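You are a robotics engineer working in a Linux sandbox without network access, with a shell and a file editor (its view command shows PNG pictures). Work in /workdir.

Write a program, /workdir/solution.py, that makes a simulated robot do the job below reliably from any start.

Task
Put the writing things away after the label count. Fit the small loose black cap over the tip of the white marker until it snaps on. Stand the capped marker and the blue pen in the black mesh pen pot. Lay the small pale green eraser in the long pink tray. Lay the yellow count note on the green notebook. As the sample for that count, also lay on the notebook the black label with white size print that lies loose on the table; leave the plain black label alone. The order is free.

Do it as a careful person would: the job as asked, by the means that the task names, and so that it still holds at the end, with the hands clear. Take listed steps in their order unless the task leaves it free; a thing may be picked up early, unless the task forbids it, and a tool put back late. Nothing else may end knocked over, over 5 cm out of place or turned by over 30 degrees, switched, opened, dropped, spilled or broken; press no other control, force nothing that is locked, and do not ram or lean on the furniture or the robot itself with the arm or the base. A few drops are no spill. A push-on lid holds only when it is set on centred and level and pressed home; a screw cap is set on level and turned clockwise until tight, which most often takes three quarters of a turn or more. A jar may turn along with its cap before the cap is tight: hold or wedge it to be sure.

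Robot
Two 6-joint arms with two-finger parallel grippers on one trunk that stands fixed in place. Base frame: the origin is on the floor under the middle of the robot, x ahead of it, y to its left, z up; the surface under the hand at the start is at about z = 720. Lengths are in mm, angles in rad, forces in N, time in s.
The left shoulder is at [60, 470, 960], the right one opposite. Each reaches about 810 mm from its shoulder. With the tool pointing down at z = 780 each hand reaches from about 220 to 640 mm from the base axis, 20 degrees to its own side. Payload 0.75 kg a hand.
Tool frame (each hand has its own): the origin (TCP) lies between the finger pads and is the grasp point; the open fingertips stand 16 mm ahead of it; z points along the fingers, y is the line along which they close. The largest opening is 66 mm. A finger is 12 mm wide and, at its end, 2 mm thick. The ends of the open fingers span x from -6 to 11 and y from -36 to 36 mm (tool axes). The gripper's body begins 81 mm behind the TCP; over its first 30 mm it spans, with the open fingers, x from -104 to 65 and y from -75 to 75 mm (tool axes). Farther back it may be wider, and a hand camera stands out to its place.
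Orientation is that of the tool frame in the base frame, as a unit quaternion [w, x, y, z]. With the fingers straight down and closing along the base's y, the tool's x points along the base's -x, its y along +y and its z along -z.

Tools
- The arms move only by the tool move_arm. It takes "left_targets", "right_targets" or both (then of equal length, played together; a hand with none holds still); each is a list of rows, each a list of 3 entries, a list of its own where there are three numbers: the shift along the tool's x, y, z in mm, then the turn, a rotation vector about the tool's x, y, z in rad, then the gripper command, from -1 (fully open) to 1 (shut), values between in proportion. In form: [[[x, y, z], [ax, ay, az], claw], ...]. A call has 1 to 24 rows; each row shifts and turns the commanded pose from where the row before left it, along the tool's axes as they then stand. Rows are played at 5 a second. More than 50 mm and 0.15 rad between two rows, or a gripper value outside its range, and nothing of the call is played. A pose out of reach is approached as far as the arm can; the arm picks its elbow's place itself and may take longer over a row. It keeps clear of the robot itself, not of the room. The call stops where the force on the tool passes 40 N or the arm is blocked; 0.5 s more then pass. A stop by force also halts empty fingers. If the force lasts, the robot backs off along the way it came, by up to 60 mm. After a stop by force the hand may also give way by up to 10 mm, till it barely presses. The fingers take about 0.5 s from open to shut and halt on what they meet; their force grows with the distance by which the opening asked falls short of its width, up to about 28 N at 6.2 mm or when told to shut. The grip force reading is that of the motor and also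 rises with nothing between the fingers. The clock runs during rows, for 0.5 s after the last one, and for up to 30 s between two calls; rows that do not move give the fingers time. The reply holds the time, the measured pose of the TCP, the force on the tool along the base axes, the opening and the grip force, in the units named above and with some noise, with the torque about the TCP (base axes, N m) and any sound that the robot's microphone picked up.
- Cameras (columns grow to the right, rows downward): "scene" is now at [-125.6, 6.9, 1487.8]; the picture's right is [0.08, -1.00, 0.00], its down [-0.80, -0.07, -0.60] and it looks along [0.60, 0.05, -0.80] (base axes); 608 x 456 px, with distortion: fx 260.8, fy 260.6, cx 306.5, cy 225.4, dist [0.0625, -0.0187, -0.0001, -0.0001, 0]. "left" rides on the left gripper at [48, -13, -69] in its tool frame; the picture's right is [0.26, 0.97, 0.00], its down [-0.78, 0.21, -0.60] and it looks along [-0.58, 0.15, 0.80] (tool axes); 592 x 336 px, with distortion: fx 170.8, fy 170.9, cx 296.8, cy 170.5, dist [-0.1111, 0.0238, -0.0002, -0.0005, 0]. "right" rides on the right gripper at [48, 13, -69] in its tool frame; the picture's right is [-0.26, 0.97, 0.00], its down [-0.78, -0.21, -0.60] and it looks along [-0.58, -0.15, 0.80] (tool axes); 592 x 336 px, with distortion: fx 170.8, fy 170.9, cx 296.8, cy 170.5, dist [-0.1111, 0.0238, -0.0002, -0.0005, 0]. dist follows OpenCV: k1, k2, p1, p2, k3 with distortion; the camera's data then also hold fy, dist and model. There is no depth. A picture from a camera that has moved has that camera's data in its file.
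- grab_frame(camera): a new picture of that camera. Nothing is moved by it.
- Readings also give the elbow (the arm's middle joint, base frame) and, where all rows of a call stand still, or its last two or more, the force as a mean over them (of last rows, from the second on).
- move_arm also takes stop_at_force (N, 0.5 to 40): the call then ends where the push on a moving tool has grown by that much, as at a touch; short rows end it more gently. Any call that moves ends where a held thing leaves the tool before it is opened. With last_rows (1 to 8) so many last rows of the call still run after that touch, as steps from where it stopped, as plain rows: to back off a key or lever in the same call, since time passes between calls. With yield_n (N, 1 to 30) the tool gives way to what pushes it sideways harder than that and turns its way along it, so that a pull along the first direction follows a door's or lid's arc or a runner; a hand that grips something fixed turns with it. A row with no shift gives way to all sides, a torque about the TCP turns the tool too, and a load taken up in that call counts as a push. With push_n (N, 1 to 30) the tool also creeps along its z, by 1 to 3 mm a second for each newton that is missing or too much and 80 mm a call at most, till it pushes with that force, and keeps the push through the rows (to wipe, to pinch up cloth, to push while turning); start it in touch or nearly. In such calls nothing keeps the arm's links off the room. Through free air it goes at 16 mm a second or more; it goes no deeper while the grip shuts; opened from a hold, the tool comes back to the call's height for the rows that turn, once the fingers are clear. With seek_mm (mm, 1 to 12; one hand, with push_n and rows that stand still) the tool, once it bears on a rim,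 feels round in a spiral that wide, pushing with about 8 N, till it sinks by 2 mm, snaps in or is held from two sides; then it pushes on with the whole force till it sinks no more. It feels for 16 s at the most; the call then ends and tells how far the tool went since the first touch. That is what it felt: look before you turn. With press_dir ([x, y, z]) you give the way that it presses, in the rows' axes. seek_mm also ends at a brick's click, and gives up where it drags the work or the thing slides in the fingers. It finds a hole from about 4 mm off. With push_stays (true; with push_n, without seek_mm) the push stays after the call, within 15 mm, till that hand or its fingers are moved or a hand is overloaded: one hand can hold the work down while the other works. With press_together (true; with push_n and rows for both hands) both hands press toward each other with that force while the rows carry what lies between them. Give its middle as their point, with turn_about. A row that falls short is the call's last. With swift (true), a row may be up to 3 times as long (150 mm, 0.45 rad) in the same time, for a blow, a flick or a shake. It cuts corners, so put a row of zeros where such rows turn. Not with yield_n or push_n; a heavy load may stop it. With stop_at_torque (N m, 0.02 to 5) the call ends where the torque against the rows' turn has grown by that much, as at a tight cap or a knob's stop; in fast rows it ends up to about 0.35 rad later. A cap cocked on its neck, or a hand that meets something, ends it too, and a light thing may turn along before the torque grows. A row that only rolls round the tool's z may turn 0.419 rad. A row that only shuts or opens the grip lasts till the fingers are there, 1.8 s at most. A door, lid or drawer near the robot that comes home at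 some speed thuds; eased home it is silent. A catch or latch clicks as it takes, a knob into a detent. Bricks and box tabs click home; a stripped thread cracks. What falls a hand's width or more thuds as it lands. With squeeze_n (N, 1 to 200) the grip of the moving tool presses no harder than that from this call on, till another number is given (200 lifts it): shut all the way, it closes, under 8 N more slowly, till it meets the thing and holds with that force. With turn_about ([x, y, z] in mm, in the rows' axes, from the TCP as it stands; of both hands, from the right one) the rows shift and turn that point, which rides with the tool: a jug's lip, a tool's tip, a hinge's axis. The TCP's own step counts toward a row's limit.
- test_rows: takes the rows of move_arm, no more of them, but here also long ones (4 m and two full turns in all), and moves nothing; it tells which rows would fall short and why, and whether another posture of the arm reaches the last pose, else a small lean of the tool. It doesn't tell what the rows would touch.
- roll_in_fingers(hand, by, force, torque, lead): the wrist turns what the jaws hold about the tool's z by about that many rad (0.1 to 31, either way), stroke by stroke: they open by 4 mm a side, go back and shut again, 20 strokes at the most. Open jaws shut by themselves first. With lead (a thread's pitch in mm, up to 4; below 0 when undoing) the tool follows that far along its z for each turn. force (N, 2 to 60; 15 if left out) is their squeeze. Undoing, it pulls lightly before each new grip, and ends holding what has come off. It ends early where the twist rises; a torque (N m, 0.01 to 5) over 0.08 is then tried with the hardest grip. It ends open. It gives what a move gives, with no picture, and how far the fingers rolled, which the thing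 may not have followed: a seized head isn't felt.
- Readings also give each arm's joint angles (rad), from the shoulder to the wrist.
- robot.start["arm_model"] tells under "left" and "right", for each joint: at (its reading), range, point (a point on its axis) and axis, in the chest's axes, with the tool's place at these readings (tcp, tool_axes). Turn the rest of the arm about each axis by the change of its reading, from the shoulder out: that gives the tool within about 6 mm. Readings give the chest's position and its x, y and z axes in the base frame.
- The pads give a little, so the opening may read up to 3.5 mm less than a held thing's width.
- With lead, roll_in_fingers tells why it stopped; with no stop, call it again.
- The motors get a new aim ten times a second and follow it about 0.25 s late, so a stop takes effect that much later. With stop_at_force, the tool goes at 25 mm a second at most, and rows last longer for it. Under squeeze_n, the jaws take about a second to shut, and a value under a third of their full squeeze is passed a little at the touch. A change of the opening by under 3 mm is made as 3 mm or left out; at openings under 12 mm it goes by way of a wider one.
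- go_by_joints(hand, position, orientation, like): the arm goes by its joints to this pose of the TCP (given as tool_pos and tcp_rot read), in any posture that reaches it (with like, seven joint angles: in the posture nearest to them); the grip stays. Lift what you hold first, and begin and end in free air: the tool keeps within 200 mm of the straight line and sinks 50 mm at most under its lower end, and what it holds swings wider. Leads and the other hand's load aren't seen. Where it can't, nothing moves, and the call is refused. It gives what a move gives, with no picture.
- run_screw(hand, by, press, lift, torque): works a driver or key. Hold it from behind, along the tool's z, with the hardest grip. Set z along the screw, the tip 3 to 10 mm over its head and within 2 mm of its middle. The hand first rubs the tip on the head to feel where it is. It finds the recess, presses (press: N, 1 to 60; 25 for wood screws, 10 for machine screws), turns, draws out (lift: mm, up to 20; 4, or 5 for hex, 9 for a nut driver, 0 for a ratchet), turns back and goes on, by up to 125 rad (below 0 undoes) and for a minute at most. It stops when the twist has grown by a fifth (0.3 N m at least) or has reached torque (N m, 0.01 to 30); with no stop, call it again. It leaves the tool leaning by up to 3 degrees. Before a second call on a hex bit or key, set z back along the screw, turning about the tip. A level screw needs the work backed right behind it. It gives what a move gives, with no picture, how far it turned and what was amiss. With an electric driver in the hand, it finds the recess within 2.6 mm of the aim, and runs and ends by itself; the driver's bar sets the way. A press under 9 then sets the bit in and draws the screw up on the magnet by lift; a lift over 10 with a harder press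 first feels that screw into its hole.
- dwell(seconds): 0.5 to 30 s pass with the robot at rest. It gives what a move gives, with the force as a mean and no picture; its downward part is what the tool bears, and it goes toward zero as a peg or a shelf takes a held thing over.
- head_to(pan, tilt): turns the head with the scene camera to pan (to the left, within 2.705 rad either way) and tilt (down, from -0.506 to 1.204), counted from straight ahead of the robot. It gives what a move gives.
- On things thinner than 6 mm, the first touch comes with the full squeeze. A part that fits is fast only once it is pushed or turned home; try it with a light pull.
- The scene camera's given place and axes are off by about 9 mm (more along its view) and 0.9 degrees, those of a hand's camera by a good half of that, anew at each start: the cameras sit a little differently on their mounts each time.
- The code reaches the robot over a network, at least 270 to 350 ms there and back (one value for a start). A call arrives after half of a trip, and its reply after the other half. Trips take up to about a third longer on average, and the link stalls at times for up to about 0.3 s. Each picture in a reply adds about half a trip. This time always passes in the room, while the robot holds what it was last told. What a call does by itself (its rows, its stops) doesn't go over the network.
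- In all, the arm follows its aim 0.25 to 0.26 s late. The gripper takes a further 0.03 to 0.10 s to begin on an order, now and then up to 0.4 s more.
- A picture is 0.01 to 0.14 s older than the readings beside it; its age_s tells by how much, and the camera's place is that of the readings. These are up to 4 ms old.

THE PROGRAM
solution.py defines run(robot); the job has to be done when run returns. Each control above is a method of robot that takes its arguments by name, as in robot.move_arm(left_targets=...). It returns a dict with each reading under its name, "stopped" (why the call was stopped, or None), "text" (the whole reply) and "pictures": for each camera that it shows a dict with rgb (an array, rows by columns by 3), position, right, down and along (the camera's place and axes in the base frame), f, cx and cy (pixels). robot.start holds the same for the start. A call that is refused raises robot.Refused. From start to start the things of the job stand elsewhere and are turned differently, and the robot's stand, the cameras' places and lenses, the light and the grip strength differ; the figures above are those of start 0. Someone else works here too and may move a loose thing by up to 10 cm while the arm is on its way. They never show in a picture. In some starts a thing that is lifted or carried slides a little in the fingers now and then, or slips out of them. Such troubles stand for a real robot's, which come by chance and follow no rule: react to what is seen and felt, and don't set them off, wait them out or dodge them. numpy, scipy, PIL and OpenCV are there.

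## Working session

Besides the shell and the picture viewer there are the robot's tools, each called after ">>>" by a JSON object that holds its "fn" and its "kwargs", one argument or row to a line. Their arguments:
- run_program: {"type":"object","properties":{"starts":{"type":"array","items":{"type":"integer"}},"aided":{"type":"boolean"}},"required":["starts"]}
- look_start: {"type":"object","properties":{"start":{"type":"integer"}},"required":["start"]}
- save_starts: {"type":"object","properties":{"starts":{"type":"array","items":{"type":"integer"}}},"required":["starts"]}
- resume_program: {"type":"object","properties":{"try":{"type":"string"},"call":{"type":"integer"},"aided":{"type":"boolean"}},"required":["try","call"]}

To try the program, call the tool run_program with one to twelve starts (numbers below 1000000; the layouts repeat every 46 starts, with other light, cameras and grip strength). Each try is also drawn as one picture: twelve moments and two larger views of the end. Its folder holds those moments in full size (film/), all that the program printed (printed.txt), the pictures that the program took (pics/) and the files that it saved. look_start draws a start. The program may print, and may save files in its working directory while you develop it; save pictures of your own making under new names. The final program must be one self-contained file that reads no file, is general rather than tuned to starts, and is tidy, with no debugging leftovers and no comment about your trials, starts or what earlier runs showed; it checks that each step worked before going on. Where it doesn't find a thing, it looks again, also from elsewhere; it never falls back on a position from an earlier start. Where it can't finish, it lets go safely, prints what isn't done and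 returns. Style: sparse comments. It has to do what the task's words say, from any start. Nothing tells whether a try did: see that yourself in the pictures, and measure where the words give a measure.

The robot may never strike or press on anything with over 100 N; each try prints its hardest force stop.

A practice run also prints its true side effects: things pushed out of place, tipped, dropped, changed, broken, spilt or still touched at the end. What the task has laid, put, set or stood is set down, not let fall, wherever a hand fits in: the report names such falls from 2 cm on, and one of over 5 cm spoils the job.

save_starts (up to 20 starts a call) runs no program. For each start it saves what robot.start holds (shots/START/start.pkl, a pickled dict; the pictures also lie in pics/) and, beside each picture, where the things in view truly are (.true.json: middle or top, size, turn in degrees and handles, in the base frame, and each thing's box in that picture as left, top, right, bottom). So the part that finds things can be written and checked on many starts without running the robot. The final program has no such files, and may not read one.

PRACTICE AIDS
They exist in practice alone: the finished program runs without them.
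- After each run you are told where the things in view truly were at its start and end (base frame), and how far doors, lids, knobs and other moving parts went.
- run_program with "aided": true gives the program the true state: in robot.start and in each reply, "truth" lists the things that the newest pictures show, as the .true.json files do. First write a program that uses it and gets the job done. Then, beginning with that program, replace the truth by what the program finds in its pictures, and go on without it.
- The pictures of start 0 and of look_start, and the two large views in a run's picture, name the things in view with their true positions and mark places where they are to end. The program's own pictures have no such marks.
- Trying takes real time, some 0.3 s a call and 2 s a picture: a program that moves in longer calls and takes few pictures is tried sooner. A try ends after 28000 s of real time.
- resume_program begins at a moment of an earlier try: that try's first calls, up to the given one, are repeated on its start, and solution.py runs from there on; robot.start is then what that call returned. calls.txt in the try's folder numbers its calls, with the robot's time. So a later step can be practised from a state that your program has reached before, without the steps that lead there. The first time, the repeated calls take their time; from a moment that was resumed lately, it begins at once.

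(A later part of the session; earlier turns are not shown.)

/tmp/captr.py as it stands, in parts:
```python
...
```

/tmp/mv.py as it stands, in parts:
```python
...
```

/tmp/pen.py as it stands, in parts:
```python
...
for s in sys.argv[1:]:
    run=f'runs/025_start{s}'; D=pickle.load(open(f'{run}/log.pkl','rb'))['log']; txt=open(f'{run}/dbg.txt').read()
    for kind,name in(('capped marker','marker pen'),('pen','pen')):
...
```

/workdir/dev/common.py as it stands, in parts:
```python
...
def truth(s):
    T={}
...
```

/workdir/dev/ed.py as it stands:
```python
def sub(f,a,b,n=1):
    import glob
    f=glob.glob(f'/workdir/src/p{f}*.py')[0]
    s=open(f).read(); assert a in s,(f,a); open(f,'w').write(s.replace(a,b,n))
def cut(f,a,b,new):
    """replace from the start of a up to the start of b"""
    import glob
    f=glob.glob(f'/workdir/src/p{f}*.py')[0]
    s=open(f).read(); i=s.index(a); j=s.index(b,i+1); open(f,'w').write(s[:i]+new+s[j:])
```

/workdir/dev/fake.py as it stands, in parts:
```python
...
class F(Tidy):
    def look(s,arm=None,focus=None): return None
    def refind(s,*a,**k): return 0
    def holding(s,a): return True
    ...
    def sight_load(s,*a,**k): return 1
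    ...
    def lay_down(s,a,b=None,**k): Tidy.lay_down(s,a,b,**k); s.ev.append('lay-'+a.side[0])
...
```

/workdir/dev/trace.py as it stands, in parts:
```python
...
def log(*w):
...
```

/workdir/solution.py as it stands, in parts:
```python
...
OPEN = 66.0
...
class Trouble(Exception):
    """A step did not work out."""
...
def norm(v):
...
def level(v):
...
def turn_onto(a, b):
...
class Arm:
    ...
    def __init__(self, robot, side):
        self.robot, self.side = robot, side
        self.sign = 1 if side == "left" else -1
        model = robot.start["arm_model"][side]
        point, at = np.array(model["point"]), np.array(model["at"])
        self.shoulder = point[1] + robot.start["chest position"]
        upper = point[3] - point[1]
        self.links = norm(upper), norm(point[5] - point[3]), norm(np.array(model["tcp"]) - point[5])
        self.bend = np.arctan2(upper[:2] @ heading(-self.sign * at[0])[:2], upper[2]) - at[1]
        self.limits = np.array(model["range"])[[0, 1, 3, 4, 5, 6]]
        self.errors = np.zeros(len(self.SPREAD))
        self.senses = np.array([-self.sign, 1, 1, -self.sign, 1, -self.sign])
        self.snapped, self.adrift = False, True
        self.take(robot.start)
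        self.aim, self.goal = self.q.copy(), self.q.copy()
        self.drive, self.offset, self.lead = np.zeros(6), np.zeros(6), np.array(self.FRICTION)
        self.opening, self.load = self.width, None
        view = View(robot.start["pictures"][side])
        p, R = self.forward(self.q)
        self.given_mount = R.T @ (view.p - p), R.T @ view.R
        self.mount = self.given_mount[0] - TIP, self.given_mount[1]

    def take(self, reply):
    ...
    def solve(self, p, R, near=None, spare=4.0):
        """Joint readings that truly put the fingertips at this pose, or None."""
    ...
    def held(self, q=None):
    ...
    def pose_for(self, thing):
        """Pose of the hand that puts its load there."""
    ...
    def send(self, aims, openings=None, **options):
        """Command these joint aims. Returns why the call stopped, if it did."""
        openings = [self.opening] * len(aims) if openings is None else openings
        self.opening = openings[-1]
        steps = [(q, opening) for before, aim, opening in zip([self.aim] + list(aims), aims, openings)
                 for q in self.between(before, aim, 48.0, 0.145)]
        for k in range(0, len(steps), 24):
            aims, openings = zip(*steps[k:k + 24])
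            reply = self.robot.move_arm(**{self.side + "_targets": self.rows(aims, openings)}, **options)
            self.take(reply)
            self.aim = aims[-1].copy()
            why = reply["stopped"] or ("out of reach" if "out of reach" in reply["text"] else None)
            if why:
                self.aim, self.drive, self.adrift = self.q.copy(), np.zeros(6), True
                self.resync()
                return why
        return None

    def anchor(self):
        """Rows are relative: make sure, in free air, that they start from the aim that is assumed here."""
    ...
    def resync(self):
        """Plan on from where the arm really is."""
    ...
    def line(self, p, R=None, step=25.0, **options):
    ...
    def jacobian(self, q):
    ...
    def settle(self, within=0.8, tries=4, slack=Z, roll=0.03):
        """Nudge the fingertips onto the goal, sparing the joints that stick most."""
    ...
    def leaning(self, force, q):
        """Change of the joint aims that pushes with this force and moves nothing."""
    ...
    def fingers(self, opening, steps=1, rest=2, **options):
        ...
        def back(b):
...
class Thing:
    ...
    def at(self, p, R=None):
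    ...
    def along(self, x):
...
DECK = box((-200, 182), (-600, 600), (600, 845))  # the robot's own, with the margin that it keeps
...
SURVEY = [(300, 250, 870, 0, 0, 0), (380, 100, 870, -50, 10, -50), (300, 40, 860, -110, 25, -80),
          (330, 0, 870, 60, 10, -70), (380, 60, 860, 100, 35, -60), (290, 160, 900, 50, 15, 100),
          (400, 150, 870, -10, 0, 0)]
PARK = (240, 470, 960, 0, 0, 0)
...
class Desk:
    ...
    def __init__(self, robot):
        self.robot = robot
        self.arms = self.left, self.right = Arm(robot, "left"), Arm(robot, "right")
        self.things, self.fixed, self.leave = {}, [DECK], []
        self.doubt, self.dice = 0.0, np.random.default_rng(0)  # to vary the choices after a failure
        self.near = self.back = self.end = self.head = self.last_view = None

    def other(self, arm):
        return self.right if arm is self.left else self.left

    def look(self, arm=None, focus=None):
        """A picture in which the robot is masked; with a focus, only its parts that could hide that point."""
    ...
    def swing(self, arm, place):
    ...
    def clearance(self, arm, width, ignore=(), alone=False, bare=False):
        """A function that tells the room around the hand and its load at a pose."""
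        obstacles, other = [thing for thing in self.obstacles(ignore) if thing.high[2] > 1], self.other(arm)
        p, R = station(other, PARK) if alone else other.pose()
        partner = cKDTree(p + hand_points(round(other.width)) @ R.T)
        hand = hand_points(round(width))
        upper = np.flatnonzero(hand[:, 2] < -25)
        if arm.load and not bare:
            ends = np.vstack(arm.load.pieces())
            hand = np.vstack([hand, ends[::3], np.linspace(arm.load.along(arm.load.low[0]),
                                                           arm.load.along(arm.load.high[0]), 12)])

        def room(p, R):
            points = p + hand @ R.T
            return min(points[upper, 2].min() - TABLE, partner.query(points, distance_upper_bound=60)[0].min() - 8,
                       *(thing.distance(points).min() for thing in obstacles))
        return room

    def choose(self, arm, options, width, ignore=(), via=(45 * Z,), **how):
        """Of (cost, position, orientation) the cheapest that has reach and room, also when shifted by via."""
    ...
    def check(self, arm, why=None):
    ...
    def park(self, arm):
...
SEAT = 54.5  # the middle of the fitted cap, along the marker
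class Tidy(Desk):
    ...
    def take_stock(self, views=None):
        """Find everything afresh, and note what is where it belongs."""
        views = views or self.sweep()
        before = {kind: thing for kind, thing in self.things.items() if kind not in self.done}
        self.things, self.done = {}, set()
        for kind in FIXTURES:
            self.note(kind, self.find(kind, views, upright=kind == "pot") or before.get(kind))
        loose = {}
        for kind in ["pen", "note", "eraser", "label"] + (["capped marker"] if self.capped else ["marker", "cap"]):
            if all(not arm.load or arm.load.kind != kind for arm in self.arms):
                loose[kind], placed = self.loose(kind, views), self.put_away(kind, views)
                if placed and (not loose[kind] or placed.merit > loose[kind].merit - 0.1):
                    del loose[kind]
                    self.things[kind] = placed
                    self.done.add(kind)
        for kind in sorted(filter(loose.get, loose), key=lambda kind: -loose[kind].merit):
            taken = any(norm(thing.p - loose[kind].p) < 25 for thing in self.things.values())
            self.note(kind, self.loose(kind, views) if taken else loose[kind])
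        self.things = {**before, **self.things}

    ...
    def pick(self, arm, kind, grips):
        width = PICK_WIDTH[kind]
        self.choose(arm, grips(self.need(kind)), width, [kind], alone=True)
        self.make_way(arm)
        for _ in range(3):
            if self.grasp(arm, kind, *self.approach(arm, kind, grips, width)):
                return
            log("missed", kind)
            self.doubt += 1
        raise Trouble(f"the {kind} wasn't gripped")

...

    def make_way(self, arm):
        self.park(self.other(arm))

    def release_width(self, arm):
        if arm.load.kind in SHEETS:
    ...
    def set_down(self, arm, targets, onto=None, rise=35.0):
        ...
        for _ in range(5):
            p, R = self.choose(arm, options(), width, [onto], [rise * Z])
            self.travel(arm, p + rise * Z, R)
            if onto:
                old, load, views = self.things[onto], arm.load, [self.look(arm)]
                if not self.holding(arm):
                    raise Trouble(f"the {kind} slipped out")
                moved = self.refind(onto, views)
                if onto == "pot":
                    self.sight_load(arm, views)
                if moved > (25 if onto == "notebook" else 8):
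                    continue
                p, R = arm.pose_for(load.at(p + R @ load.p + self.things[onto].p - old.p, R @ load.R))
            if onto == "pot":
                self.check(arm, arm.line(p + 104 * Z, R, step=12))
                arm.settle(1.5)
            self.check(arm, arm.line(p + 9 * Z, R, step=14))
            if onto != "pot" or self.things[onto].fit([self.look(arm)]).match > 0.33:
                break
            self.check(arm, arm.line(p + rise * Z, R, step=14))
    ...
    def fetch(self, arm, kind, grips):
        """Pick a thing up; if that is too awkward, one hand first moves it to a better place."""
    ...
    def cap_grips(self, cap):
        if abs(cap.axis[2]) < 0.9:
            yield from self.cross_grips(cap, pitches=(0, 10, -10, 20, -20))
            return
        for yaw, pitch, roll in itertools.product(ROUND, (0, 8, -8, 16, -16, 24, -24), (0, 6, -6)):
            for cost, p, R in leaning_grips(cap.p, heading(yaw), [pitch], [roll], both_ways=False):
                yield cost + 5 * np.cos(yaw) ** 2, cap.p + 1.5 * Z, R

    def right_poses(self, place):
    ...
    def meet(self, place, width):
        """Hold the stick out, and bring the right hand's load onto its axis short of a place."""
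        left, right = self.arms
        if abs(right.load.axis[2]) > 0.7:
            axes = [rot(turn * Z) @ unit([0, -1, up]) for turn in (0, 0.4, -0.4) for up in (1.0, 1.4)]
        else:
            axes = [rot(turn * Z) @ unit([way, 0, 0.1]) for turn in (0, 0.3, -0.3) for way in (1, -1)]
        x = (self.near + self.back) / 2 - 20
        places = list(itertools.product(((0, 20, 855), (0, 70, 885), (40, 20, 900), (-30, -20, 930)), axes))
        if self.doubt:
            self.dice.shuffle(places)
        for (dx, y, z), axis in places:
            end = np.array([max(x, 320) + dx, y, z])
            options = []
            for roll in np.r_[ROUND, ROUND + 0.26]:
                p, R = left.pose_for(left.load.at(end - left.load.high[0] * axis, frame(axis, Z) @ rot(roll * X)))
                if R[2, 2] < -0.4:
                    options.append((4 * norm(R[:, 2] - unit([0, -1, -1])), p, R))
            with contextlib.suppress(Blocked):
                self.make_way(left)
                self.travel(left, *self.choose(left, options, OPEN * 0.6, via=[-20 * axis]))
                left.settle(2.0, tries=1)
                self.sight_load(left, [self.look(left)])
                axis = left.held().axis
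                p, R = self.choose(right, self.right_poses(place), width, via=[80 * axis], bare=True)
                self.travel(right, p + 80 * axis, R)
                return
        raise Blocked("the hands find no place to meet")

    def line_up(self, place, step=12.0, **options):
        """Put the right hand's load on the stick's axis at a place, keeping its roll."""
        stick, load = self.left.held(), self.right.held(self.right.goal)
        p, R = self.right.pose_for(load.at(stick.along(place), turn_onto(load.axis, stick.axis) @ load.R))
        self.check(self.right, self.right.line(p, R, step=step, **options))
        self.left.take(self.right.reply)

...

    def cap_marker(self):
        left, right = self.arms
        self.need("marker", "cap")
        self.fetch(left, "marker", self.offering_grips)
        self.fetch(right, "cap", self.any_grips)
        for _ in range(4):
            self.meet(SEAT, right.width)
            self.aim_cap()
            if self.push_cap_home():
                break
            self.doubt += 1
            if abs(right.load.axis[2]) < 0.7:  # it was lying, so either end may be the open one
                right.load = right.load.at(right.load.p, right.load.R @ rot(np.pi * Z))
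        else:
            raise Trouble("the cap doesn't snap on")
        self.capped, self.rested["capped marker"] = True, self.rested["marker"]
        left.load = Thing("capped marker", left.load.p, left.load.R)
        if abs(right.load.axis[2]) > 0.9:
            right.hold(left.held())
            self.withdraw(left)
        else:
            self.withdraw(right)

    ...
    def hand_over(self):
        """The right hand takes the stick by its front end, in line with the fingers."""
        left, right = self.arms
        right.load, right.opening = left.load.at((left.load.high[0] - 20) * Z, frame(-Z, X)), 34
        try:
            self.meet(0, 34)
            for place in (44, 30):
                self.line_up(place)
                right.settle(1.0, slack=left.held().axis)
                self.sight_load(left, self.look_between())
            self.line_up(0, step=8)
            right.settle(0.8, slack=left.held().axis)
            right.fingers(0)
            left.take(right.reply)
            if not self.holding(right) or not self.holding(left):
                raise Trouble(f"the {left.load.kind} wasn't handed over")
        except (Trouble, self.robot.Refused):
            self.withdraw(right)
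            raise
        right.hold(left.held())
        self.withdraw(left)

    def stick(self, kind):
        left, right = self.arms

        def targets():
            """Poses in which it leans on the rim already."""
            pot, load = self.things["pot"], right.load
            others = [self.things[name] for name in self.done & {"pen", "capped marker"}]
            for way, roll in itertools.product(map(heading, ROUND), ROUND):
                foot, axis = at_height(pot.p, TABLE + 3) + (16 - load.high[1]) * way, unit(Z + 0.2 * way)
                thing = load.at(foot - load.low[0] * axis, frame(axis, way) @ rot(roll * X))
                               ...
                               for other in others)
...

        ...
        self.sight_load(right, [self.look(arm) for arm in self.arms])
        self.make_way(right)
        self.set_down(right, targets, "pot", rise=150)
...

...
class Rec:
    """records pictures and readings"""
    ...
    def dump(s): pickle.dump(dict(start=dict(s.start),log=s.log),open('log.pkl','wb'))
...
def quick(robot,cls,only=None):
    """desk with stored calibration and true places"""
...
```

View /workdir/dev/v/a.png

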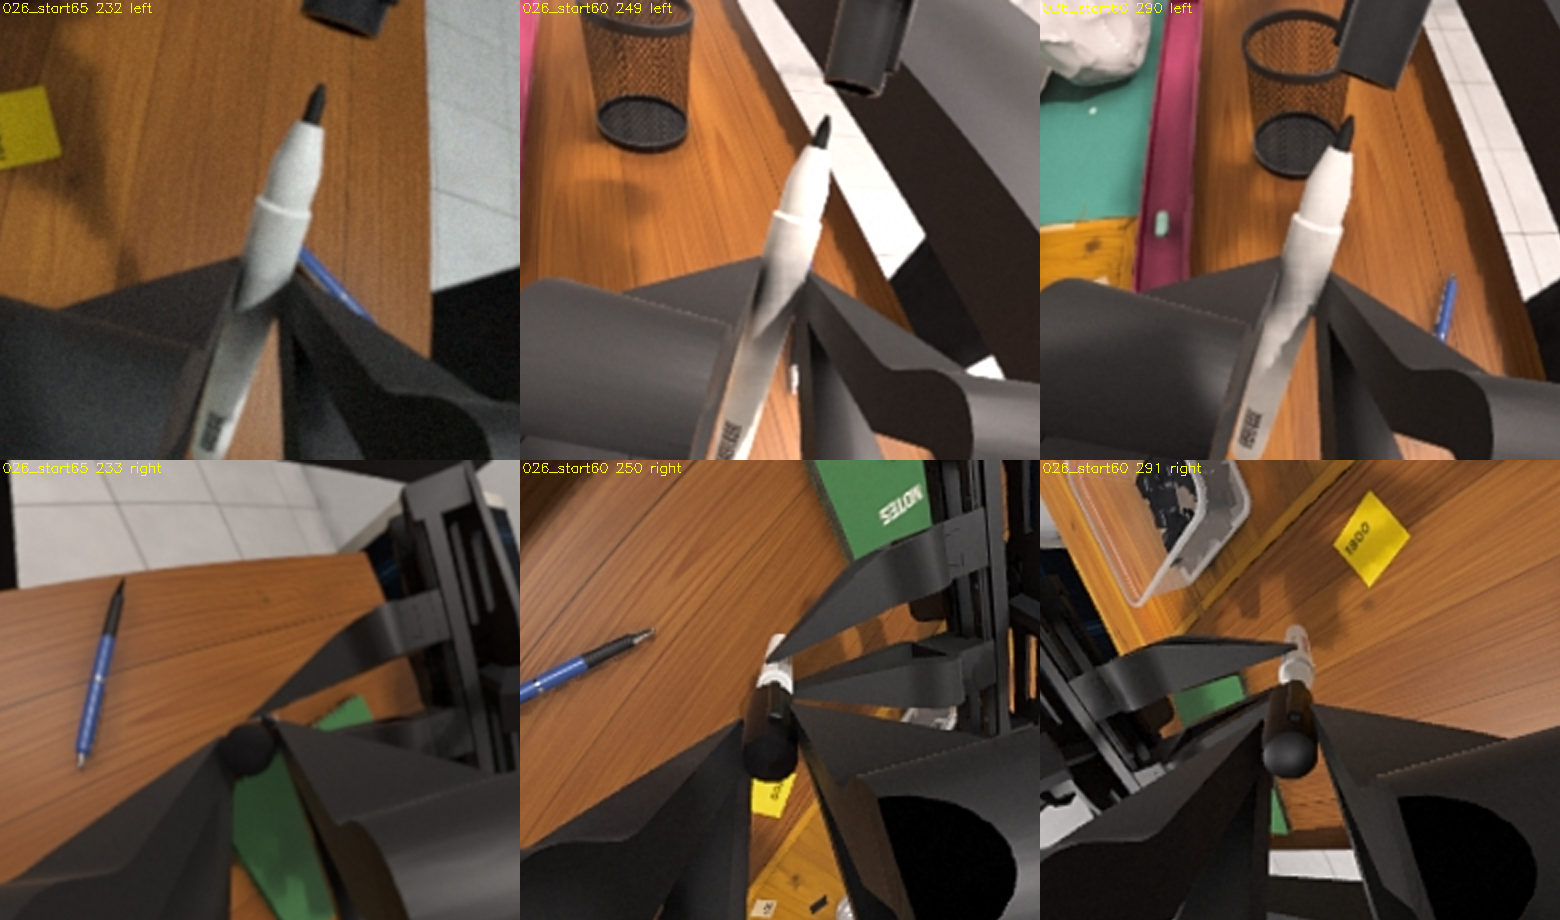

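```bash
cd /workdir/dev; python3 /tmp/captr.py 026_start47 222 242 | cut -c1-170; echo; python3 /tmp/captr.py 026_start47 280 295 | cut -c1-170; echo;  python3 /tmp/captr.py 026_start47 331 350 | cut -c1-170; grep -h "picked right" ../runs/02[156]_*/dbg.txt | awk '{for(i=1;i<=NF;i++) if($i=="lean" && $(i+3)>11.9) printf "%s/%s ", $(i+1),$(i+3)}'
```

```text
222 r L[329.3  48.6 818. ] R[332.8  18.  871.8] qR[ 811  715 1274  834 1163  215] w15.0 v[  3. -47.  67.] |81.9| vt35 tilts 46 41
223 r L[329.3  48.6 817.9] R[333.3  19.2 870.4] qR[ 812  720 1270  836 1160  211] w15.0 v[  3. -46.  65.] |79.7| vt35 tilts 46 41
224 r L[329.3  48.6 817.8] R[332.9  21.5 868.2] qR[ 816  729 1261  836 1159  213] w15.0 v[  3. -44.  63.] |76.9| vt35 tilts 46 41
225 r L[329.3  48.6 817.8] R[332.4  22.9 865.1] qR[ 819  737 1257  836 1156  213] w15.0 v[  3. -42.  60.] |73.3| vt35 tilts 46 41
226 r L[329.3  48.7 817.7] R[332.8  25.6 863.1] qR[ 822  744 1250  836 1149  218] w15.0 v[  3. -40.  58.] |70.5| vt35 tilts 46 41
227 r L[329.2  48.7 817.8] R[332.   27.4 860.5] qR[ 826  753 1244  838 1148  218] w15.0 v[  2. -38.  55.] |66.9| vt35 tilts 46 41
228 r L[329.2  48.7 817.8] R[332.2  29.2 858.1] qR[ 828  761 1237  838 1144  220] w15.0 v[  2. -36.  53.] |64.1| vt34 tilts 46 41
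229 r L[329.2  48.7 817.7] R[332.4  30.8 855.8] qR[ 830  769 1229  838 1143  220] w15.0 v[  2. -34.  52.] |62.2| vt33 tilts 46 41
230 r L[329.2  48.7 817.6] R[332.5  32.9 853.4] qR[ 833  778 1220  838 1141  222] w15.0 v[  2. -32.  49.] |58.6| vt33 tilts 46 41
231 r L[329.8  49.  817.2] R[332.5  34.6 852.6] qR[ 835  783 1215  840 1138  223] w15.0 v[  2. -31.  48.] |57.2| vt33 tilts 46 41
232 lr L[329.1  50.  816.7] R[332.4  35.7 851.9] qR[ 836  784 1215  841 1134  230] w15.0 v[  2. -30.  48.] |56.6| vt32 tilts 46 41
233 lr L[330.1  50.  816.8] R[333.1  35.9 852. ] qR[ 835  789 1208  843 1140  232] w15.0 v[  2. -30.  48.] |56.6| vt32 tilts 46 41
234 lr L[330.6  50.1 816.8] R[333.9  36.1 851.8] qR[ 834  789 1208  845 1136  227] w15.0 v[  3. -30.  48.] |56.7| vt32 tilts 46 41
235 lr L[330.9  49.6 817.6] R[335.   36.6 851.5] qR[ 833  791 1206  846 1134  239] w14.7 v[  3. -31.  47.] |56.4| vt34 tilts 46 40
236 lr L[330.6  48.9 818.5] R[335.8  36.8 850.9] qR[ 832  792 1207  848 1130  232] w14.7 v[  4. -30.  47.] |55.9| vt33 tilts 46 40
237 lr L[330.5  48.3 819. ] R[335.9  37.2 850.5] qR[ 832  792 1209  852 1127  230] w14.4 v[  5. -30.  47.] |56.0| vt33 tilts 45 40
238 lr L[329.6  44.9 822.2] R[334.8  37.9 847.3] qR[ 834  799 1208  855 1125  236] w13.1 v[  1. -31.  47.] |56.3| vt33 tilts 48 41
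239 lr L[328.2  44.9 821. ] R[333.1  37.7 844.9] qR[ 838  801 1208  846 1124  232] w12.5 v[  0. -32.  47.] |56.9| vt34 tilts 48 41
240 r L[329.7  45.4 821.1] R[329.6  27.8 856.9] qR[ 833  749 1257  829 1129  243] w12.5 v[ -4. -42.  59.] |72.5| vt36 tilts 48 40
241 r L[329.6  45.7 820.9] R[333.1  -5.3 898.7] qR[ 781  621 1344  808 1197  248] w12.5 v[  0. -76. 102.] |127.2| vt37 tilts 48 40
242 r L[329.6  46.1 820.5] R[ 238.5 -466.3  964.8] qR[  44 -577 2352  -35 1363   31] w12.5 v[ -94. -533.  169.] |567.0| vt73 tilts 48 21

280 r L[317.3  92.7 854.9] R[325.7  58.8 887.2] qR[  975   524  1593  1011   548 -2763] w12.5 v[ 21. -61.  49.] |81.0| vt53 tilts 53 54
281 r L[317.3  92.7 854.9] R[327.6  60.6 889.3] qR[  977   525  1583   997   543 -2749] w12.5 v[ 22. -59.  52.] |81.7| vt50 tilts 53 54
282 r L[317.8  93.  854.9] R[328.8  62.3 889.5] qR[  977   530  1575   995   542 -2747] w12.5 v[ 24. -57.  52.] |80.8| vt50 tilts 53 54
283 r L[317.5  93.1 854.8] R[328.4  62.2 889.3] qR[  977   530  1575   993   546 -2749] w12.5 v[ 23. -57.  52.] |80.5| vt50 tilts 53 54
284 r L[317.3  93.1 854.7] R[327.8  61.9 889.1] qR[  977   530  1574   991   550 -2749] w12.5 v[ 24. -58.  51.] |80.9| vt51 tilts 53 54
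285 r L[317.8  93.8 854.3] R[328.4  62.7 888.4] qR[  977   534  1570   990   550 -2747] w12.5 v[ 23. -58.  52.] |81.2| vt50 tilts 53 54
286 r L[319.8  95.7 853.3] R[331.8  65.2 887.6] qR[  975   543  1564  1014   538 -2770] w12.5 v[ 24. -57.  51.] |80.2| vt50 tilts 54 54
287 r L[319.1  96.2 852.8] R[331.8  65.7 887.2] qR[  975   546  1562  1018   539 -2766] w12.5 v[ 26. -58.  51.] |81.5| vt51 tilts 54 54
288 r L[318.3  96.6 851.8] R[331.1  66.4 886.4] qR[  978   548  1559  1009   539 -2758] w12.5 v[ 26. -57.  51.] |80.8| vt51 tilts 54 54
289 r L[318.3  99.2 849.5] R[331.7  69.4 883.9] qR[  975   564  1541  1016   553 -2768] w12.5 v[ 27. -57.  51.] |81.1| vt51 tilts 55 54
290 r L[316.1  97.9 849.2] R[329.   72.  881.9] qR[  981   571  1537  1023   553 -2770] w12.5 v[ 26. -53.  49.] |76.7| vt50 tilts 54 54
291 r L[315.8  98.2 848.7] R[328.5  72.2 881.4] qR[  983   572  1536  1016   553 -2761] w12.5 v[ 25. -53.  49.] |76.4| vt50 tilts 55 54
292 r L[319.  101.6 846.9] R[332.3  75.4 879.2] qR[  983   583  1532  1054   531 -2800] w12.5 v[ 26. -53.  48.] |76.1| vt51 tilts 55 55
293 r L[315.9  95.2 851.6] R[333.   60.6 887.9] qR[  954   542  1578  1086   571 -2841] w12.5 v[ 30. -62.  53.] |86.9| vt52 tilts 54 56
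294 r L[316.1  94.8 852.1] R[335.6  38.4 907.1] qR[  925   463  1633  1019   600 -2800] w12.5 v[ 33. -83.  71.] |114.1| vt52 tilts 54 54
295 r L[316.6  94.  853.4] R[ 331.  -325.1  968.5] qR[ 315 -249 2131  304 1114 -867] w12.5 v[  19. -447.  134.] |467.0| vt73 tilts 54 39

331 r L[338.1  95.2 846.3] R[325.4  58.6 881. ] qR[ 960  557 1539  927  602  206] w12.5 v[-27. -59.  55.] |85.1| vt50 tilts 48 49
332 r L[338.1  95.2 846.2] R[326.2  60.  881.8] qR[ 959  560 1535  934  602  192] w12.5 v[-26. -58.  56.] |84.7| vt49 tilts 48 49
333 r L[338.1  95.2 846.2] R[326.9  61.6 882.6] qR[ 960  561 1534  949  596  183] w12.5 v[-26. -56.  57.] |84.0| vt47 tilts 48 50
334 r L[338.1  95.2 846.1] R[327.5  60.2 878.8] qR[ 957  569 1526  925  607  208] w12.5 v[-25. -58.  53.] |82.4| vt50 tilts 48 49
335 r L[338.1  95.2 846. ] R[328.8  62.2 880.3] qR[ 957  572 1518  932  607  199] w12.5 v[-24. -56.  55.] |82.1| vt48 tilts 48 49
336 r L[338.   95.3 846. ] R[326.6  62.2 880.6] qR[ 956  572 1518  937  618  195] w12.5 v[-26. -56.  55.] |82.7| vt48 tilts 48 49
337 r L[338.   95.3 845.9] R[327.3  63.3 878.1] qR[ 956  581 1512  939  618  192] w12.5 v[-25. -55.  53.] |80.4| vt49 tilts 48 49
338 r L[338.   95.3 845.9] R[327.9  64.8 879.7] qR[ 956  581 1511  955  613  175] w12.5 v[-25. -53.  54.] |79.7| vt47 tilts 48 50
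339 r L[338.   95.3 845.8] R[328.5  64.5 878.8] qR[ 957  582 1511  948  611  183] w12.5 v[-24. -53.  53.] |78.7| vt48 tilts 48 50
340 r L[337.9  95.5 845.5] R[327.9  65.7 875.8] qR[ 960  589 1505  941  609  194] w12.5 v[-24. -52.  50.] |76.0| vt49 tilts 48 49
341 r L[337.9  95.5 845.4] R[328.3  66.5 875.6] qR[ 962  591 1503  937  606  192] w12.5 v[-23. -51.  50.] |75.0| vt48 tilts 48 49
342 r L[337.9  95.5 845.4] R[329.5  67.7 875.8] qR[ 964  591 1501  934  595  197] w12.5 v[-23. -50.  50.] |74.4| vt48 tilts 48 50
343 r L[337.8  95.5 845.4] R[330.5  69.5 873.5] qR[ 965  601 1492  932  593  201] w12.5 v[-21. -48.  48.] |71.1| vt48 tilts 48 50
344 r L[337.8  95.5 845.3] R[332.4  70.8 870.4] qR[ 965  613 1480  922  593  211] w12.5 v[-20. -47.  45.] |68.1| vt49 tilts 48 49
345 r L[337.9  95.5 845.3] R[333.3  72.6 869. ] qR[ 966  621 1470  920  593  213] w12.5 v[-19. -45.  43.] |65.1| vt49 tilts 48 49
346 r L[337.9  95.5 845.2] R[334.4  75.4 866.8] qR[ 967  633 1457  920  593  215] w12.5 v[-18. -43.  41.] |62.1| vt49 tilts 48 49
347 r L[337.9  95.5 845.2] R[334.9  77.6 864.8] qR[ 969  643 1446  918  593  216] w12.5 v[-17. -40.  39.] |58.4| vt48 tilts 48 49
348 r L[337.2  95.6 844.9] R[334.   78.2 863.9] qR[ 968  648 1440  918  602  218] w12.5 v[-18. -40.  39.] |58.7| vt48 tilts 48 49
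349 lr L[336.   95.5 844.4] R[333.2  78.9 862.8] qR[ 968  652 1438  929  606  206] w12.5 v[-18. -39.  38.] |57.3| vt49 tilts 48 49
350 lr L[336.1  95.6 844.4] R[333.3  79.1 862.7] qR[ 968  653 1436  929  607  213] w12.5 v[-17. -39.  38.] |57.0| vt48 tilts 48 49
1/12.5 0/12.8 0/12.4 0/12.7 0/12.5 9/12.6 20/12.2 0/12.5 10/12.0 8/13.9 10/12.0 8/12.5 0/12.4 10/12.1 1/12.9 0/12.6 1/12.6 8/12.7 24/15.0 0/12.5 1/12.5 1/12.5 1/12.9 0/12.6 0/12.8 10/12.0 0/12.5 10/12.1 24/13.7 1/13.1 10/12.2 1/12.5 
```

```bash
cd /workdir; for r in runs/026_*; do echo -n "${r#runs/026_start}: "; grep "floor" $r/dbg.txt | awk '{printf "%s:%s ", $3,$4}'; echo; done; sed -i 's/025_start/026_start/; s/k-8,k+1/k-13,k+1/' /tmp/pen.py; python3 /tmp/pen.py 47 49 51 52 56 63 64 65 68 | sed 's/\. */ /g; s/ \]/]/g; s/\[ */[/g'; python3 /tmp/mv.py 026_start47 "pen pot"; python3 /tmp/mv.py 026_start52 "pen pot"
```

```text
47: 3:0.27 6:0.32 3:3.26 6:6.16 9:8.36 12:8.58 15:9.15 
49: 3:0.23 6:0.41 3:1.57 6:3.29 9:7.41 12:8.5 15:9.41 
51: 3:0.16 6:0.35 3:2.0 6:2.29 9:2.43 
52: 3:2.51 6:2.5 9:2.73 3:0.21 6:0.17 
56: 3:0.38 6:0.59 3:3.07 6:6.33 9:9.52 12:11.05 15:11.18 18:11.39 
60: 3:0.91 6:1.32 3:1.94 6:2.12 9:2.26 
63: 3:0.31 6:1.08 3:2.35 6:3.79 9:4.09 
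64: 3:-0.02 6:0.22 3:2.94 6:5.47 9:8.38 12:9.86 15:9.88 
65: 3:0.6 6:1.51 3:0.57 6:0.93 
68: 3:0.25 6:0.35 3:0.24 6:0.66 
47 cap [0 -21 174]w12 [1 -22 172]w12 [0 -21 77]w12 [0 -21 77]w0 [-1 -21 76]w12 [1 -23 76]w12 [3 -22 68]w12 [3 -22 68]w12 [4 -21 68]w12 [4 -21 68]w12 [4 -22 68]w32 [4 -22 68]w32 [4 -22 68]w32 [4 -22 68]w0
47 pen [0 23 91]w8 [0 23 91]w0 [1 25 90]w8 [1 25 82]w8 [1 25 79]w8 [1 25 76]w8 [1 24 73]w8 [1 25 73]w8 [2 25 73]w9 [2 24 73]w9 [2 24 73]w29 [2 24 73]w29 [2 24 73]w29 [2 24 73]w0
49 cap [-23 81 181]w12 [1 20 217]w12 [1 20 217]w0 [1 20 171]w12 [0 21 75]w12 [0 21 75]w0 [0 22 68]w12 [1 22 68]w12 [2 22 68]w12 [2 22 68]w12 [2 22 68]w32 [2 22 68]w32 [2 22 68]w32 [2 22 68]w0
49 pen [14 -25 177]w9 [14 -25 83]w9 [14 -25 83]w0 [16 -25 79]w9 [18 -25 79]w9 [20 -26 77]w9 [20 -26 73]w9 [20 -24 74]w9 [20 -25 74]w9 [20 -25 74]w9 [-8 -3 63]w30 [-8 -3 63]w30 [-8 -3 63]w30 [-8 -3 63]w0
51 cap [22 -2 215]w12 [22 -2 216]w0 [23 -1 173]w12 [25 0 79]w12 [25 0 79]w0 [22 -2 75]w12 [23 -1 68]w12 [23 0 68]w12 [23 0 68]w12 [22 0 68]w12 [22 0 68]w33 [22 0 68]w33 [22 0 68]w33 [22 0 68]w0
51 pen [-25 1 228]w0 [-23 3 185]w9 [-25 1 182]w9 [-25 1 87]w9 [-25 1 87]w0 [-26 1 77]w9 [-26 1 74]w9 [-25 2 74]w9 [-24 3 74]w9 [-24 3 74]w9 [-26 3 74]w30 [-26 3 74]w30 [-26 3 74]w30 [-26 3 74]w0
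52 cap [17 -9 217]w0 [23 -13 172]w12 [21 -13 76]w12 [21 -13 76]w0 [20 -12 76]w12 [21 -11 70]w12 [20 -10 68]w12 [20 -9 68]w12 [21 -9 68]w12 [21 -8 68]w12 [20 -9 68]w32 [20 -9 68]w32 [20 -9 68]w32 [20 -9 68]w0
52 pen [-24 -14 228]w0 [-24 -11 180]w9 [-26 -12 176]w9 [-26 -12 82]w9 [-26 -12 82]w0 [-25 -13 77]w9 [-23 -12 75]w9 [-22 -11 75]w9 [-21 -11 75]w9 [-21 -11 75]w9 [-24 -13 75]w29 [-24 -13 75]w29 [-24 -13 75]w29 [-24 -13 75]w0
56 cap [18 6 210]w0 [19 11 171]w13 [21 10 76]w13 [21 10 76]w0 [20 10 75]w13 [20 10 68]w13 [20 10 68]w13 [20 10 68]w13 [20 10 68]w13 [19 10 68]w32 [19 10 68]w32 [19 10 68]w32 [19 10 68]w32 [19 10 68]w0
56 pen [-23 1 94]w0 [-24 -1 92]w9 [-23 1 84]w9 [-22 0 81]w9 [-22 0 78]w9 [-22 0 74]w9 [-21 0 73]w9 [-20 0 73]w9 [-20 1 73]w9 [-19 1 73]w9 [-22 1 72]w30 [-22 1 72]w30 [-22 1 72]w30 [-22 1 72]w0
63 cap [17 2 217]w0 [24 1 172]w12 [22 0 168]w12 [21 -2 73]w12 [21 -2 73]w0 [23 -1 71]w12 [25 0 68]w13 [24 0 68]w13 [23 0 68]w13 [23 0 68]w13 [23 0 68]w33 [23 0 68]w33 [23 0 68]w33 [23 0 68]w0
63 pen [-17 14 225]w0 [-23 14 181]w9 [-22 12 180]w9 [-21 12 86]w9 [-21 12 86]w0 [-20 12 78]w9 [-20 13 75]w9 [-20 13 74]w9 [-19 13 74]w9 [-19 13 74]w9 [-21 13 74]w29 [-21 13 74]w29 [-21 13 74]w29 [-21 13 74]w0
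64 cap [-11 14 215]w12 [-11 14 215]w0 [-11 20 171]w12 [-11 18 170]w12 [-9 18 76]w12 [-9 18 76]w0 [-8 19 68]w12 [-8 19 68]w12 [-7 19 68]w13 [-7 19 68]w13 [-8 20 68]w33 [-8 20 68]w33 [-8 20 68]w33 [-8 20 68]w0
64 pen [-22 -13 189]w9 [-22 -13 93]w9 [-22 -13 93]w0 [-22 -13 83]w9 [-21 -13 81]w9 [-21 -13 78]w9 [-21 -13 75]w9 [-20 -12 74]w9 [-19 -12 74]w9 [-19 -12 74]w9 [-20 -12 74]w30 [-20 -12 74]w30 [-20 -12 74]w30 [-20 -12 74]w0
65 cap [41 282 149]w13 [12 23 214]w13 [12 23 214]w0 [12 19 171]w13 [12 17 76]w13 [12 17 76]w0 [12 17 68]w13 [13 17 68]w13 [13 17 67]w13 [12 17 68]w13 [12 17 68]w33 [12 17 68]w33 [12 17 68]w33 [12 17 68]w0
65 pen [-10 -17 228]w0 [-11 -18 178]w9 [-10 -21 176]w9 [-12 -20 80]w9 [-12 -20 80]w0 [-9 -22 79]w9 [-10 -19 74]w9 [-8 -18 74]w9 [-7 -17 74]w9 [-7 -17 74]w9 [-12 -20 73]w29 [-12 -20 73]w29 [-12 -20 73]w29 [-12 -20 73]w0
68 cap [-1 21 210]w12 [-1 21 211]w0 [0 22 172]w12 [0 24 78]w12 [0 24 77]w0 [1 21 76]w12 [2 22 68]w12 [3 22 68]w12 [3 22 68]w12 [4 21 68]w12 [4 22 68]w32 [4 22 68]w32 [4 22 68]w32 [4 22 68]w0
68 pen [-29 -12 228]w0 [-19 -9 174]w9 [-19 -12 172]w9 [-18 -11 79]w9 [-18 -11 79]w0 [-20 -13 75]w9 [-19 -13 72]w9 [-19 -12 73]w9 [-17 -11 73]w9 [-17 -11 73]w9 [-19 -11 72]w29 [-19 -11 72]w29 [-19 -11 72]w29 [-19 -11 72]w0
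   pen pot 362 -> 363 [ 291. -198.  769.] [ 307. -201.  769.] move_arm ['right_targets'] [229.8, 480.3, 978.2] [320.9, -191.8, 867.2]
```

```bash
cd /workdir; awk -F'[[|]' '$2>=349 && $2<=385' runs/026_start47/dbg.txt | cut -c1-200; cd dev; python3 /tmp/captr.py 026_start47 354 372 | cut -c1-150; cat /tmp/mv.py
```

```text
[349|680]  push 4 2.41 0.67 False
[350|682]  push 7 2.3 0.74 False
[351|684]  push 10 1.52 0.6 True
[352|685] withdraw
[356|0] sight right 0.72 in hand [-8.1  1.7 44.1] [0.303, -0.005, -0.953] capped marker [339.3 112.5 831.5] yaw -111 up 41 m 0.00 true [334.0, 116.0, 832.0]
[357|695] set_down right capped marker
[360|0]  holding right True 12.5
[360|0]  refind 1.58 pot [ 296.8 -201.4  769. ] yaw 0 up 90 m 0.54 true [291.0, -198.0, 769.0]
[360|0]  sight right 0.58 in hand [-21.8   1.1  49.7] [0.44, 0.015, -0.898] capped marker [ 302.7 -198.6  934.2] yaw -11 up 71 m 0.00 true [310.0, -196.0, 942.0]
[367|0]  holding right True 12.2
[367|0]  refind 15.5 pot [ 311.8 -205.2  769. ] yaw 0 up 90 m 0.59 true [307.0, -201.0, 769.0]
[367|0]  sight right 0.67 in hand [-6.3  0.6 48.6] [0.2, 0.006, -0.98] capped marker [ 327.  -220.9  941.7] yaw 102 up 86 m 0.00 true [325.0, -217.0, 947.0]
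[369|0]  holding right True 12.2
[369|0]  refind 0.65 pot [ 311.6 -204.6  769. ] yaw 0 up 90 m 0.62 true [307.0, -201.0, 769.0]
[369|0]  sight right 0.8 in hand [-5.7  0.4 46.1] [0.207, -0.003, -0.978] capped marker [ 310.7 -228.6  938.3] yaw -88 up 78 m 0.00 true [308.0, -226.0, 941.0]
[377|732]  floor 3 0.27
[378|733]  floor 6 0.32
[382|740] set right p [ 313.1 -229.4  888. ] lean 1 w 32.3 g 0.1 F [ 1.6  0.1 -8.7]
[382|740] confirm capped marker
[383|0] confirmed capped marker [ 288.5 -216.2  783.6] yaw -69 up 68 m 1.00 true [311.0, -223.0, 788.0]
[383|0] take_stock
354 l L[356.5 144.2 868. ] R[332.6  79.7 861. ] qR[ 971  657 1432  918  607  220] w12.2 v[-15. -39.  37.] |55.8| vt48 tilts 49 49
357 l L[239.2 470.1 964.2] R[332.1  79.8 860. ] qR[ 971  659 1432  918  608  220] w12.5 v[-16. -39.  38.] |56.8| vt48 tilts 49 49
358 r L[238.1 470.6 963.9] R[ 311.1 -117.3  949.6] qR[  912   200  1637   115  1187 -1491] w12.5 v[ 13. -23.  50.] |56.6| vt28 tilts 27 27
359 r L[237.8 470.7 963.8] R[ 318.8 -199.7  985.4] qR[  897    50  1708  -148  1370 -2035] w12.5 v[11. -1. 56.] |57.1| vt11 tilts 11 11
361 r L[237.6 470.8 963.7] R[ 326.2 -198.   946. ] qR[  962    77  1830  -305  1197 -1920] w12.5 v[ 4.  2. 56.] |56.2| vt5 tilts 4 4
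362 r L[237.4 470.7 963.7] R[ 326.7 -200.4  942.7] qR[  963    86  1832  -316  1202 -1915] w12.5 v[ 4.  3. 57.] |57.2| vt5 tilts 5 5
363 r L[237.1 470.8 963.7] R[ 327.  -198.1  849.7] qR[  965   232  1981  -365   909 -1810] w12.2 v[-1.  3. 57.] |57.1| vt3 tilts 5 5
365 r L[237.1 470.8 963.8] R[ 325.  -200.1  985.5] qR[  963    45  1734  -297  1337 -1962] w12.2 v[-1.  3. 56.] |56.1| vt3 tilts 5 5
366 r L[236.9 470.9 963.8] R[ 324.5 -214.3  989.7] qR[  944    94  1658  -293  1480 -1475] w12.2 v[ 0.  4. 56.] |56.1| vt4 tilts 5 5
368 r L[236.8 470.8 963.6] R[ 312.2 -234.2  984.2] qR[ 762   19 1745  -10 1428 -672] w12.2 v[  0. -12.  55.] |56.3| vt12 tilts 12 12
370 r L[236.8 470.8 963.7] R[ 311.4 -230.2  937.4] qR[ 777   64 1851  -16 1274 -668] w12.2 v[  0. -11.  55.] |56.1| vt11 tilts 12 12
371 r L[236.8 470.8 963.7] R[ 311.8 -231.4  935.4] qR[ 780   68 1853  -26 1273 -668] w12.2 v[  0. -11.  55.] |56.1| vt11 tilts 11 11
372 r L[236.7 470.8 963.7] R[ 310.9 -229.8  840.6] qR[ 784  217 2010  -19  959 -672] w12.2 v[ -1. -11.  55.] |56.1| vt11 tilts 11 11
import pickle,sys,numpy as np
names=('pen','marker pen','marker cap','eraser','notebook','count note','lone size label','long pink tray','pen pot')
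def moves(run,only=None,thr=6):
    D=pickle.load(open(f'/workdir/runs/{run}/log.pkl','rb')); last={}
    for i,(n,kw,rep) in enumerate([('start',{},D['start'])]+D['log']):
        for t in rep.get('truth') or []:
            if t['name'] in (only or names) and 'centre' in t:
                c=np.array(t['centre']); k=t['name']
                if k in last and np.linalg.norm(c-last[k][1])>thr: print('  ',k,last[k][0],'->',i,last[k][1],c,n,[x for x in kw if 'targets' in x],rep.get('left_tool_pos'),rep.get('right_tool_pos'))
                last[k]=(i,c)
if __name__=='__main__': moves(sys.argv[1],sys.argv[2:] or None)
```

```bash
cd /workdir; cp -r src /tmp/src_026; cat > /tmp/e2.py <<'E'
import sys; sys.path.insert(0,'/workdir/dev')
from ed import *
sub(2,'''        self.snapped, self.adrift = False, True
''','''        self.partner, self.snapped, self.adrift = None, False, True
''')
sub(2,'''            self.take(reply)
            self.aim = aims[-1].copy()
''','''            self.take(reply)
            self.partner.take(reply)
            self.aim = aims[-1].copy()
''')
sub(5,'''        self.things, self.fixed, self.leave = {}, [DECK], []
''','''        self.left.partner, self.right.partner = self.right, self.left
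        self.things, self.fixed, self.leave = {}, [DECK], []
''')
sub(5,'''    def other(self, arm):
        return self.right if arm is self.left else self.left

''','')
sub(5,'self.other(arm)','arm.partner')
sub(6,'''    def make_way(self, arm):
        self.park(self.other(arm))

''','')
sub(6,'self.make_way(arm)','self.park(arm.partner)',9)
sub(6,'self.make_way(left)','self.park(right)',9)
sub(6,'self.make_way(right)','self.park(left)',9)
cut(6,'    def line_up(self','    def cap_marker(self','''    def on_axis(self, place):
        """The pose that puts the right hand's load on the stick's axis at a place, keeping its roll."""
        stick, load = self.left.held(), self.right.held(self.right.goal)
        return self.right.pose_for(load.at(stick.along(place), turn_onto(load.axis, stick.axis) @ load.R))

    def line_up(self, place, step=12.0):
        self.check(self.right, self.right.line(*self.on_axis(place), step=step))

    def look_between(self):
        """Both hands' pictures of the front end of the left hand's stick."""
        stick = self.left.held()
        return [self.look(arm, stick.along(stick.high[0])) for arm in self.arms]

    def move_both(self, aims, steps=1):
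        rows = {arm.side + "_targets": arm.rows([*np.linspace(arm.aim, aim, steps + 1)[1:], aim], [0] * (steps + 1))
                for arm, aim in zip(self.arms, aims)}
        reply = self.robot.move_arm(**rows)
        for arm, aim in zip(self.arms, aims):
            arm.take(reply)
            arm.aim = arm.q.copy() if reply["stopped"] else aim
            arm.adrift |= bool(reply["stopped"])
            arm.resync()
        self.check(self.right, reply["stopped"])

    def aim_cap(self):
        """See from both hands where tip and mouth are. The cap stands aside, or it would hide the tip."""
        right, views = self.right, []
        for place, aside in ((50, 30), (42, 20)):
            p, R = self.on_axis(SEAT + place)
            options = [(30 * (1 - share), p - share * aside * R[:, 0], R) for share in (1, 0.7, 0.4, 0)]
            self.check(right, right.line(*self.choose(right, options, right.width, via=[Z], bare=True), step=12, rest=2))
            views += self.look_between()
            for arm in self.arms:
                if not self.holding(arm):
                    raise Trouble(f"the {arm.load.kind} slipped out")
                self.sight_load(arm, views)
        self.line_up(SEAT + 68)

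    def to_go(self, joints=(None, None)):
        """Where the cap's mouth is, from where it has to be: along the marker, and twice across it."""
        marker, cap = (arm.held(q) for arm, q in zip(self.arms, joints))
        return marker.R.T @ (cap.along(cap.low[0]) - marker.along(SEAT + cap.low[0]))

    def close_in(self, distance, steer):
        """Move the cap along the marker. Only the wrists steer, as the big joints jump when they turn back."""
        left, right = self.arms
        joints, step = np.r_[left.q, right.q], np.zeros(12)
        step[6:] = np.linalg.solve(right.jacobian(right.q), np.r_[-distance * left.held().axis, 0, 0, 0])
        if steer:
            off = self.to_go()[1:]
            J = np.array([self.to_go((joints + 1e-4 * d).reshape(2, 6))[1:] - off for d in np.eye(12)]).T / 1e-4
            pair = max(map(list, itertools.combinations((3, 4, 9, 10), 2)), key=lambda k: abs(np.linalg.det(J[:, k])))
            step[pair] -= np.clip(0.8 * np.linalg.solve(J[:, pair], off), -0.03, 0.03)
        self.move_both([left.aim + step[:6], right.aim + step[6:]])

    def push_cap_home(self):
        """Tells whether the cap was heard to snap on. If not, it is drawn back."""
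        self.right.snapped, depths = False, []
        for _ in range(45):
            depth, off = self.to_go()[0], norm(self.to_go()[1:])
            log("in", 0, depth, off, self.right.snapped)
            stuck = len(depths) > 1 and depths[-2] - depth < 2
            if self.right.snapped or stuck or depth < 3 or depth < 22 and off > 4.5:
                break
            wait = 29 < depth < 37 and off > 0.8
            if depth < 32 and not wait:
                depths.append(depth)
            self.close_in(0 if wait else 8 if depth > 46 else 3, steer=depth > 17)
        if not self.right.snapped and self.to_go()[0] < 8:
            axis, neutral = self.left.held().axis, [arm.aim for arm in self.arms]

            def press(force):
                self.move_both([aim + arm.leaning(arm.sign * force * axis, aim)
                                for arm, aim in zip(self.arms, neutral)], steps=3)
            for force in range(4, 23, 3):
                press(force)
                log("push", force, self.to_go()[0], norm(self.to_go()[1:]), self.right.snapped)
                if self.right.snapped or self.to_go()[0] < -7:
                    break
            press(2)
        if not self.right.snapped:
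            self.line_up(self.to_go()[0] + SEAT + 20, step=4)
            self.line_up(SEAT + 60)
        return self.right.snapped

''')
sub(6,'''            right.fingers(0)
            left.take(right.reply)
''','''            right.fingers(0)
''')
sub(6,'''                yield cost + 5 * np.cos(yaw) ** 2, cap.p + 1.5 * Z, R
''','''                end_on = max(R[2, 0], 0)  # the camera would see nothing beyond the cap
                yield cost + 5 * np.cos(yaw) ** 2 + 20 * end_on, cap.p + 1.5 * Z, R
''')
sub(6,'''            if onto == "pot":
                self.check(arm, arm.line(p + 104 * Z, R, step=12))
                arm.settle(1.5)
''','''            if onto == "pot":  # its foot passes the rim in the middle
                foot = p + R @ arm.load.along(arm.load.low[0])
                for height in (106, 75):
                    self.check(arm, arm.line(p + level(self.things[onto].p - foot) + height * Z, R, step=12))
                    arm.settle(2.0, tries=2)
''')
sub(6,'''        loose = {}
        for kind in ["pen",''','''        if all(not arm.load for arm in self.arms):
            bare, capped = (getattr(self.loose(kind, views), "match", 0) for kind in ("marker", "capped marker"))
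            log("bare, capped", bare, capped)
            if max(bare, capped) > 0.85 and abs(bare - capped) > 0.1:
                self.capped = capped > bare
        loose = {}
        for kind in ["pen",''')
E
python3 /tmp/e2.py; grep -n "other(\|make_way\|apart()" src/*.py dev/t.py dev/fake.py dev/trace.py | cut -c1-150
cp dev/t.py dev/t_sheets.py
cat > dev/t.py <<'E'
#TRACE
def true_off(d,r):
    m,c=r.truth['marker pen'],r.truth['marker cap']; v=np.array(c['centre'])-m['centre']
    return f'v {v} |{norm(v):.1f}| vt {np.degrees(np.arccos(v[2]/norm(v))):.0f} tilts {m["tilt"]} {c["tilt"]}'
def run(robot):
    ROB[0]=r=Rec(robot); d=quick(r,Tidy); d.printed=True; rng=np.random.default_rng(1); left,right=d.arms
    s=int(robot.start['left_tool_pos'][0]*10)%3
    try:
        for a in d.arms: a.anchor(); a.opening=OPEN; d.swing(a,PARK)
        for a in d.arms:
            for place in SURVEY[:3]+[PARK]: d.swing(a,place)
        d.fetch(left,'marker',d.offering_grips)
        for want in (0.4,0,-0.4):
            d.doubt=0
            def grips(cap):
                for c,p,R in d.cap_grips(cap): yield c*0.3+40*abs(R[2,0]-want),p,R
            d.park(left)
            d.pick(right,'cap',grips); log('LEAN',right.load.axis)
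            for k in range(3):
                d.meet(SEAT,right.width); d.aim_cap(); ok=d.push_cap_home(); log('RESULT',want,ok,d.to_go(),true_off(d,r))
                if ok:
                    for x in (5,10,15,20,25,35): d.line_up(SEAT+x,step=3); log('pull',x,d.to_go(),right.width,true_off(d,r))
                    d.line_up(SEAT+70)
                d.doubt=2
            d.doubt=0; d.park(left); d.lay_down(right); d.refind('cap',[d.look(right)])
    except Trouble as e: log('FAIL',e)
    finally: r.dump()
E
python3 dev/mk.py dev/t.py 005_start{0,1,4,9,11,16}; python3 -m py_compile solution.py
```

```text
dev/t.py:12:            d.make_way(a); pose=d.approach(a,kind,d.bow_grips,PICK_WIDTH[kind]); t0=r.truth[name]
```

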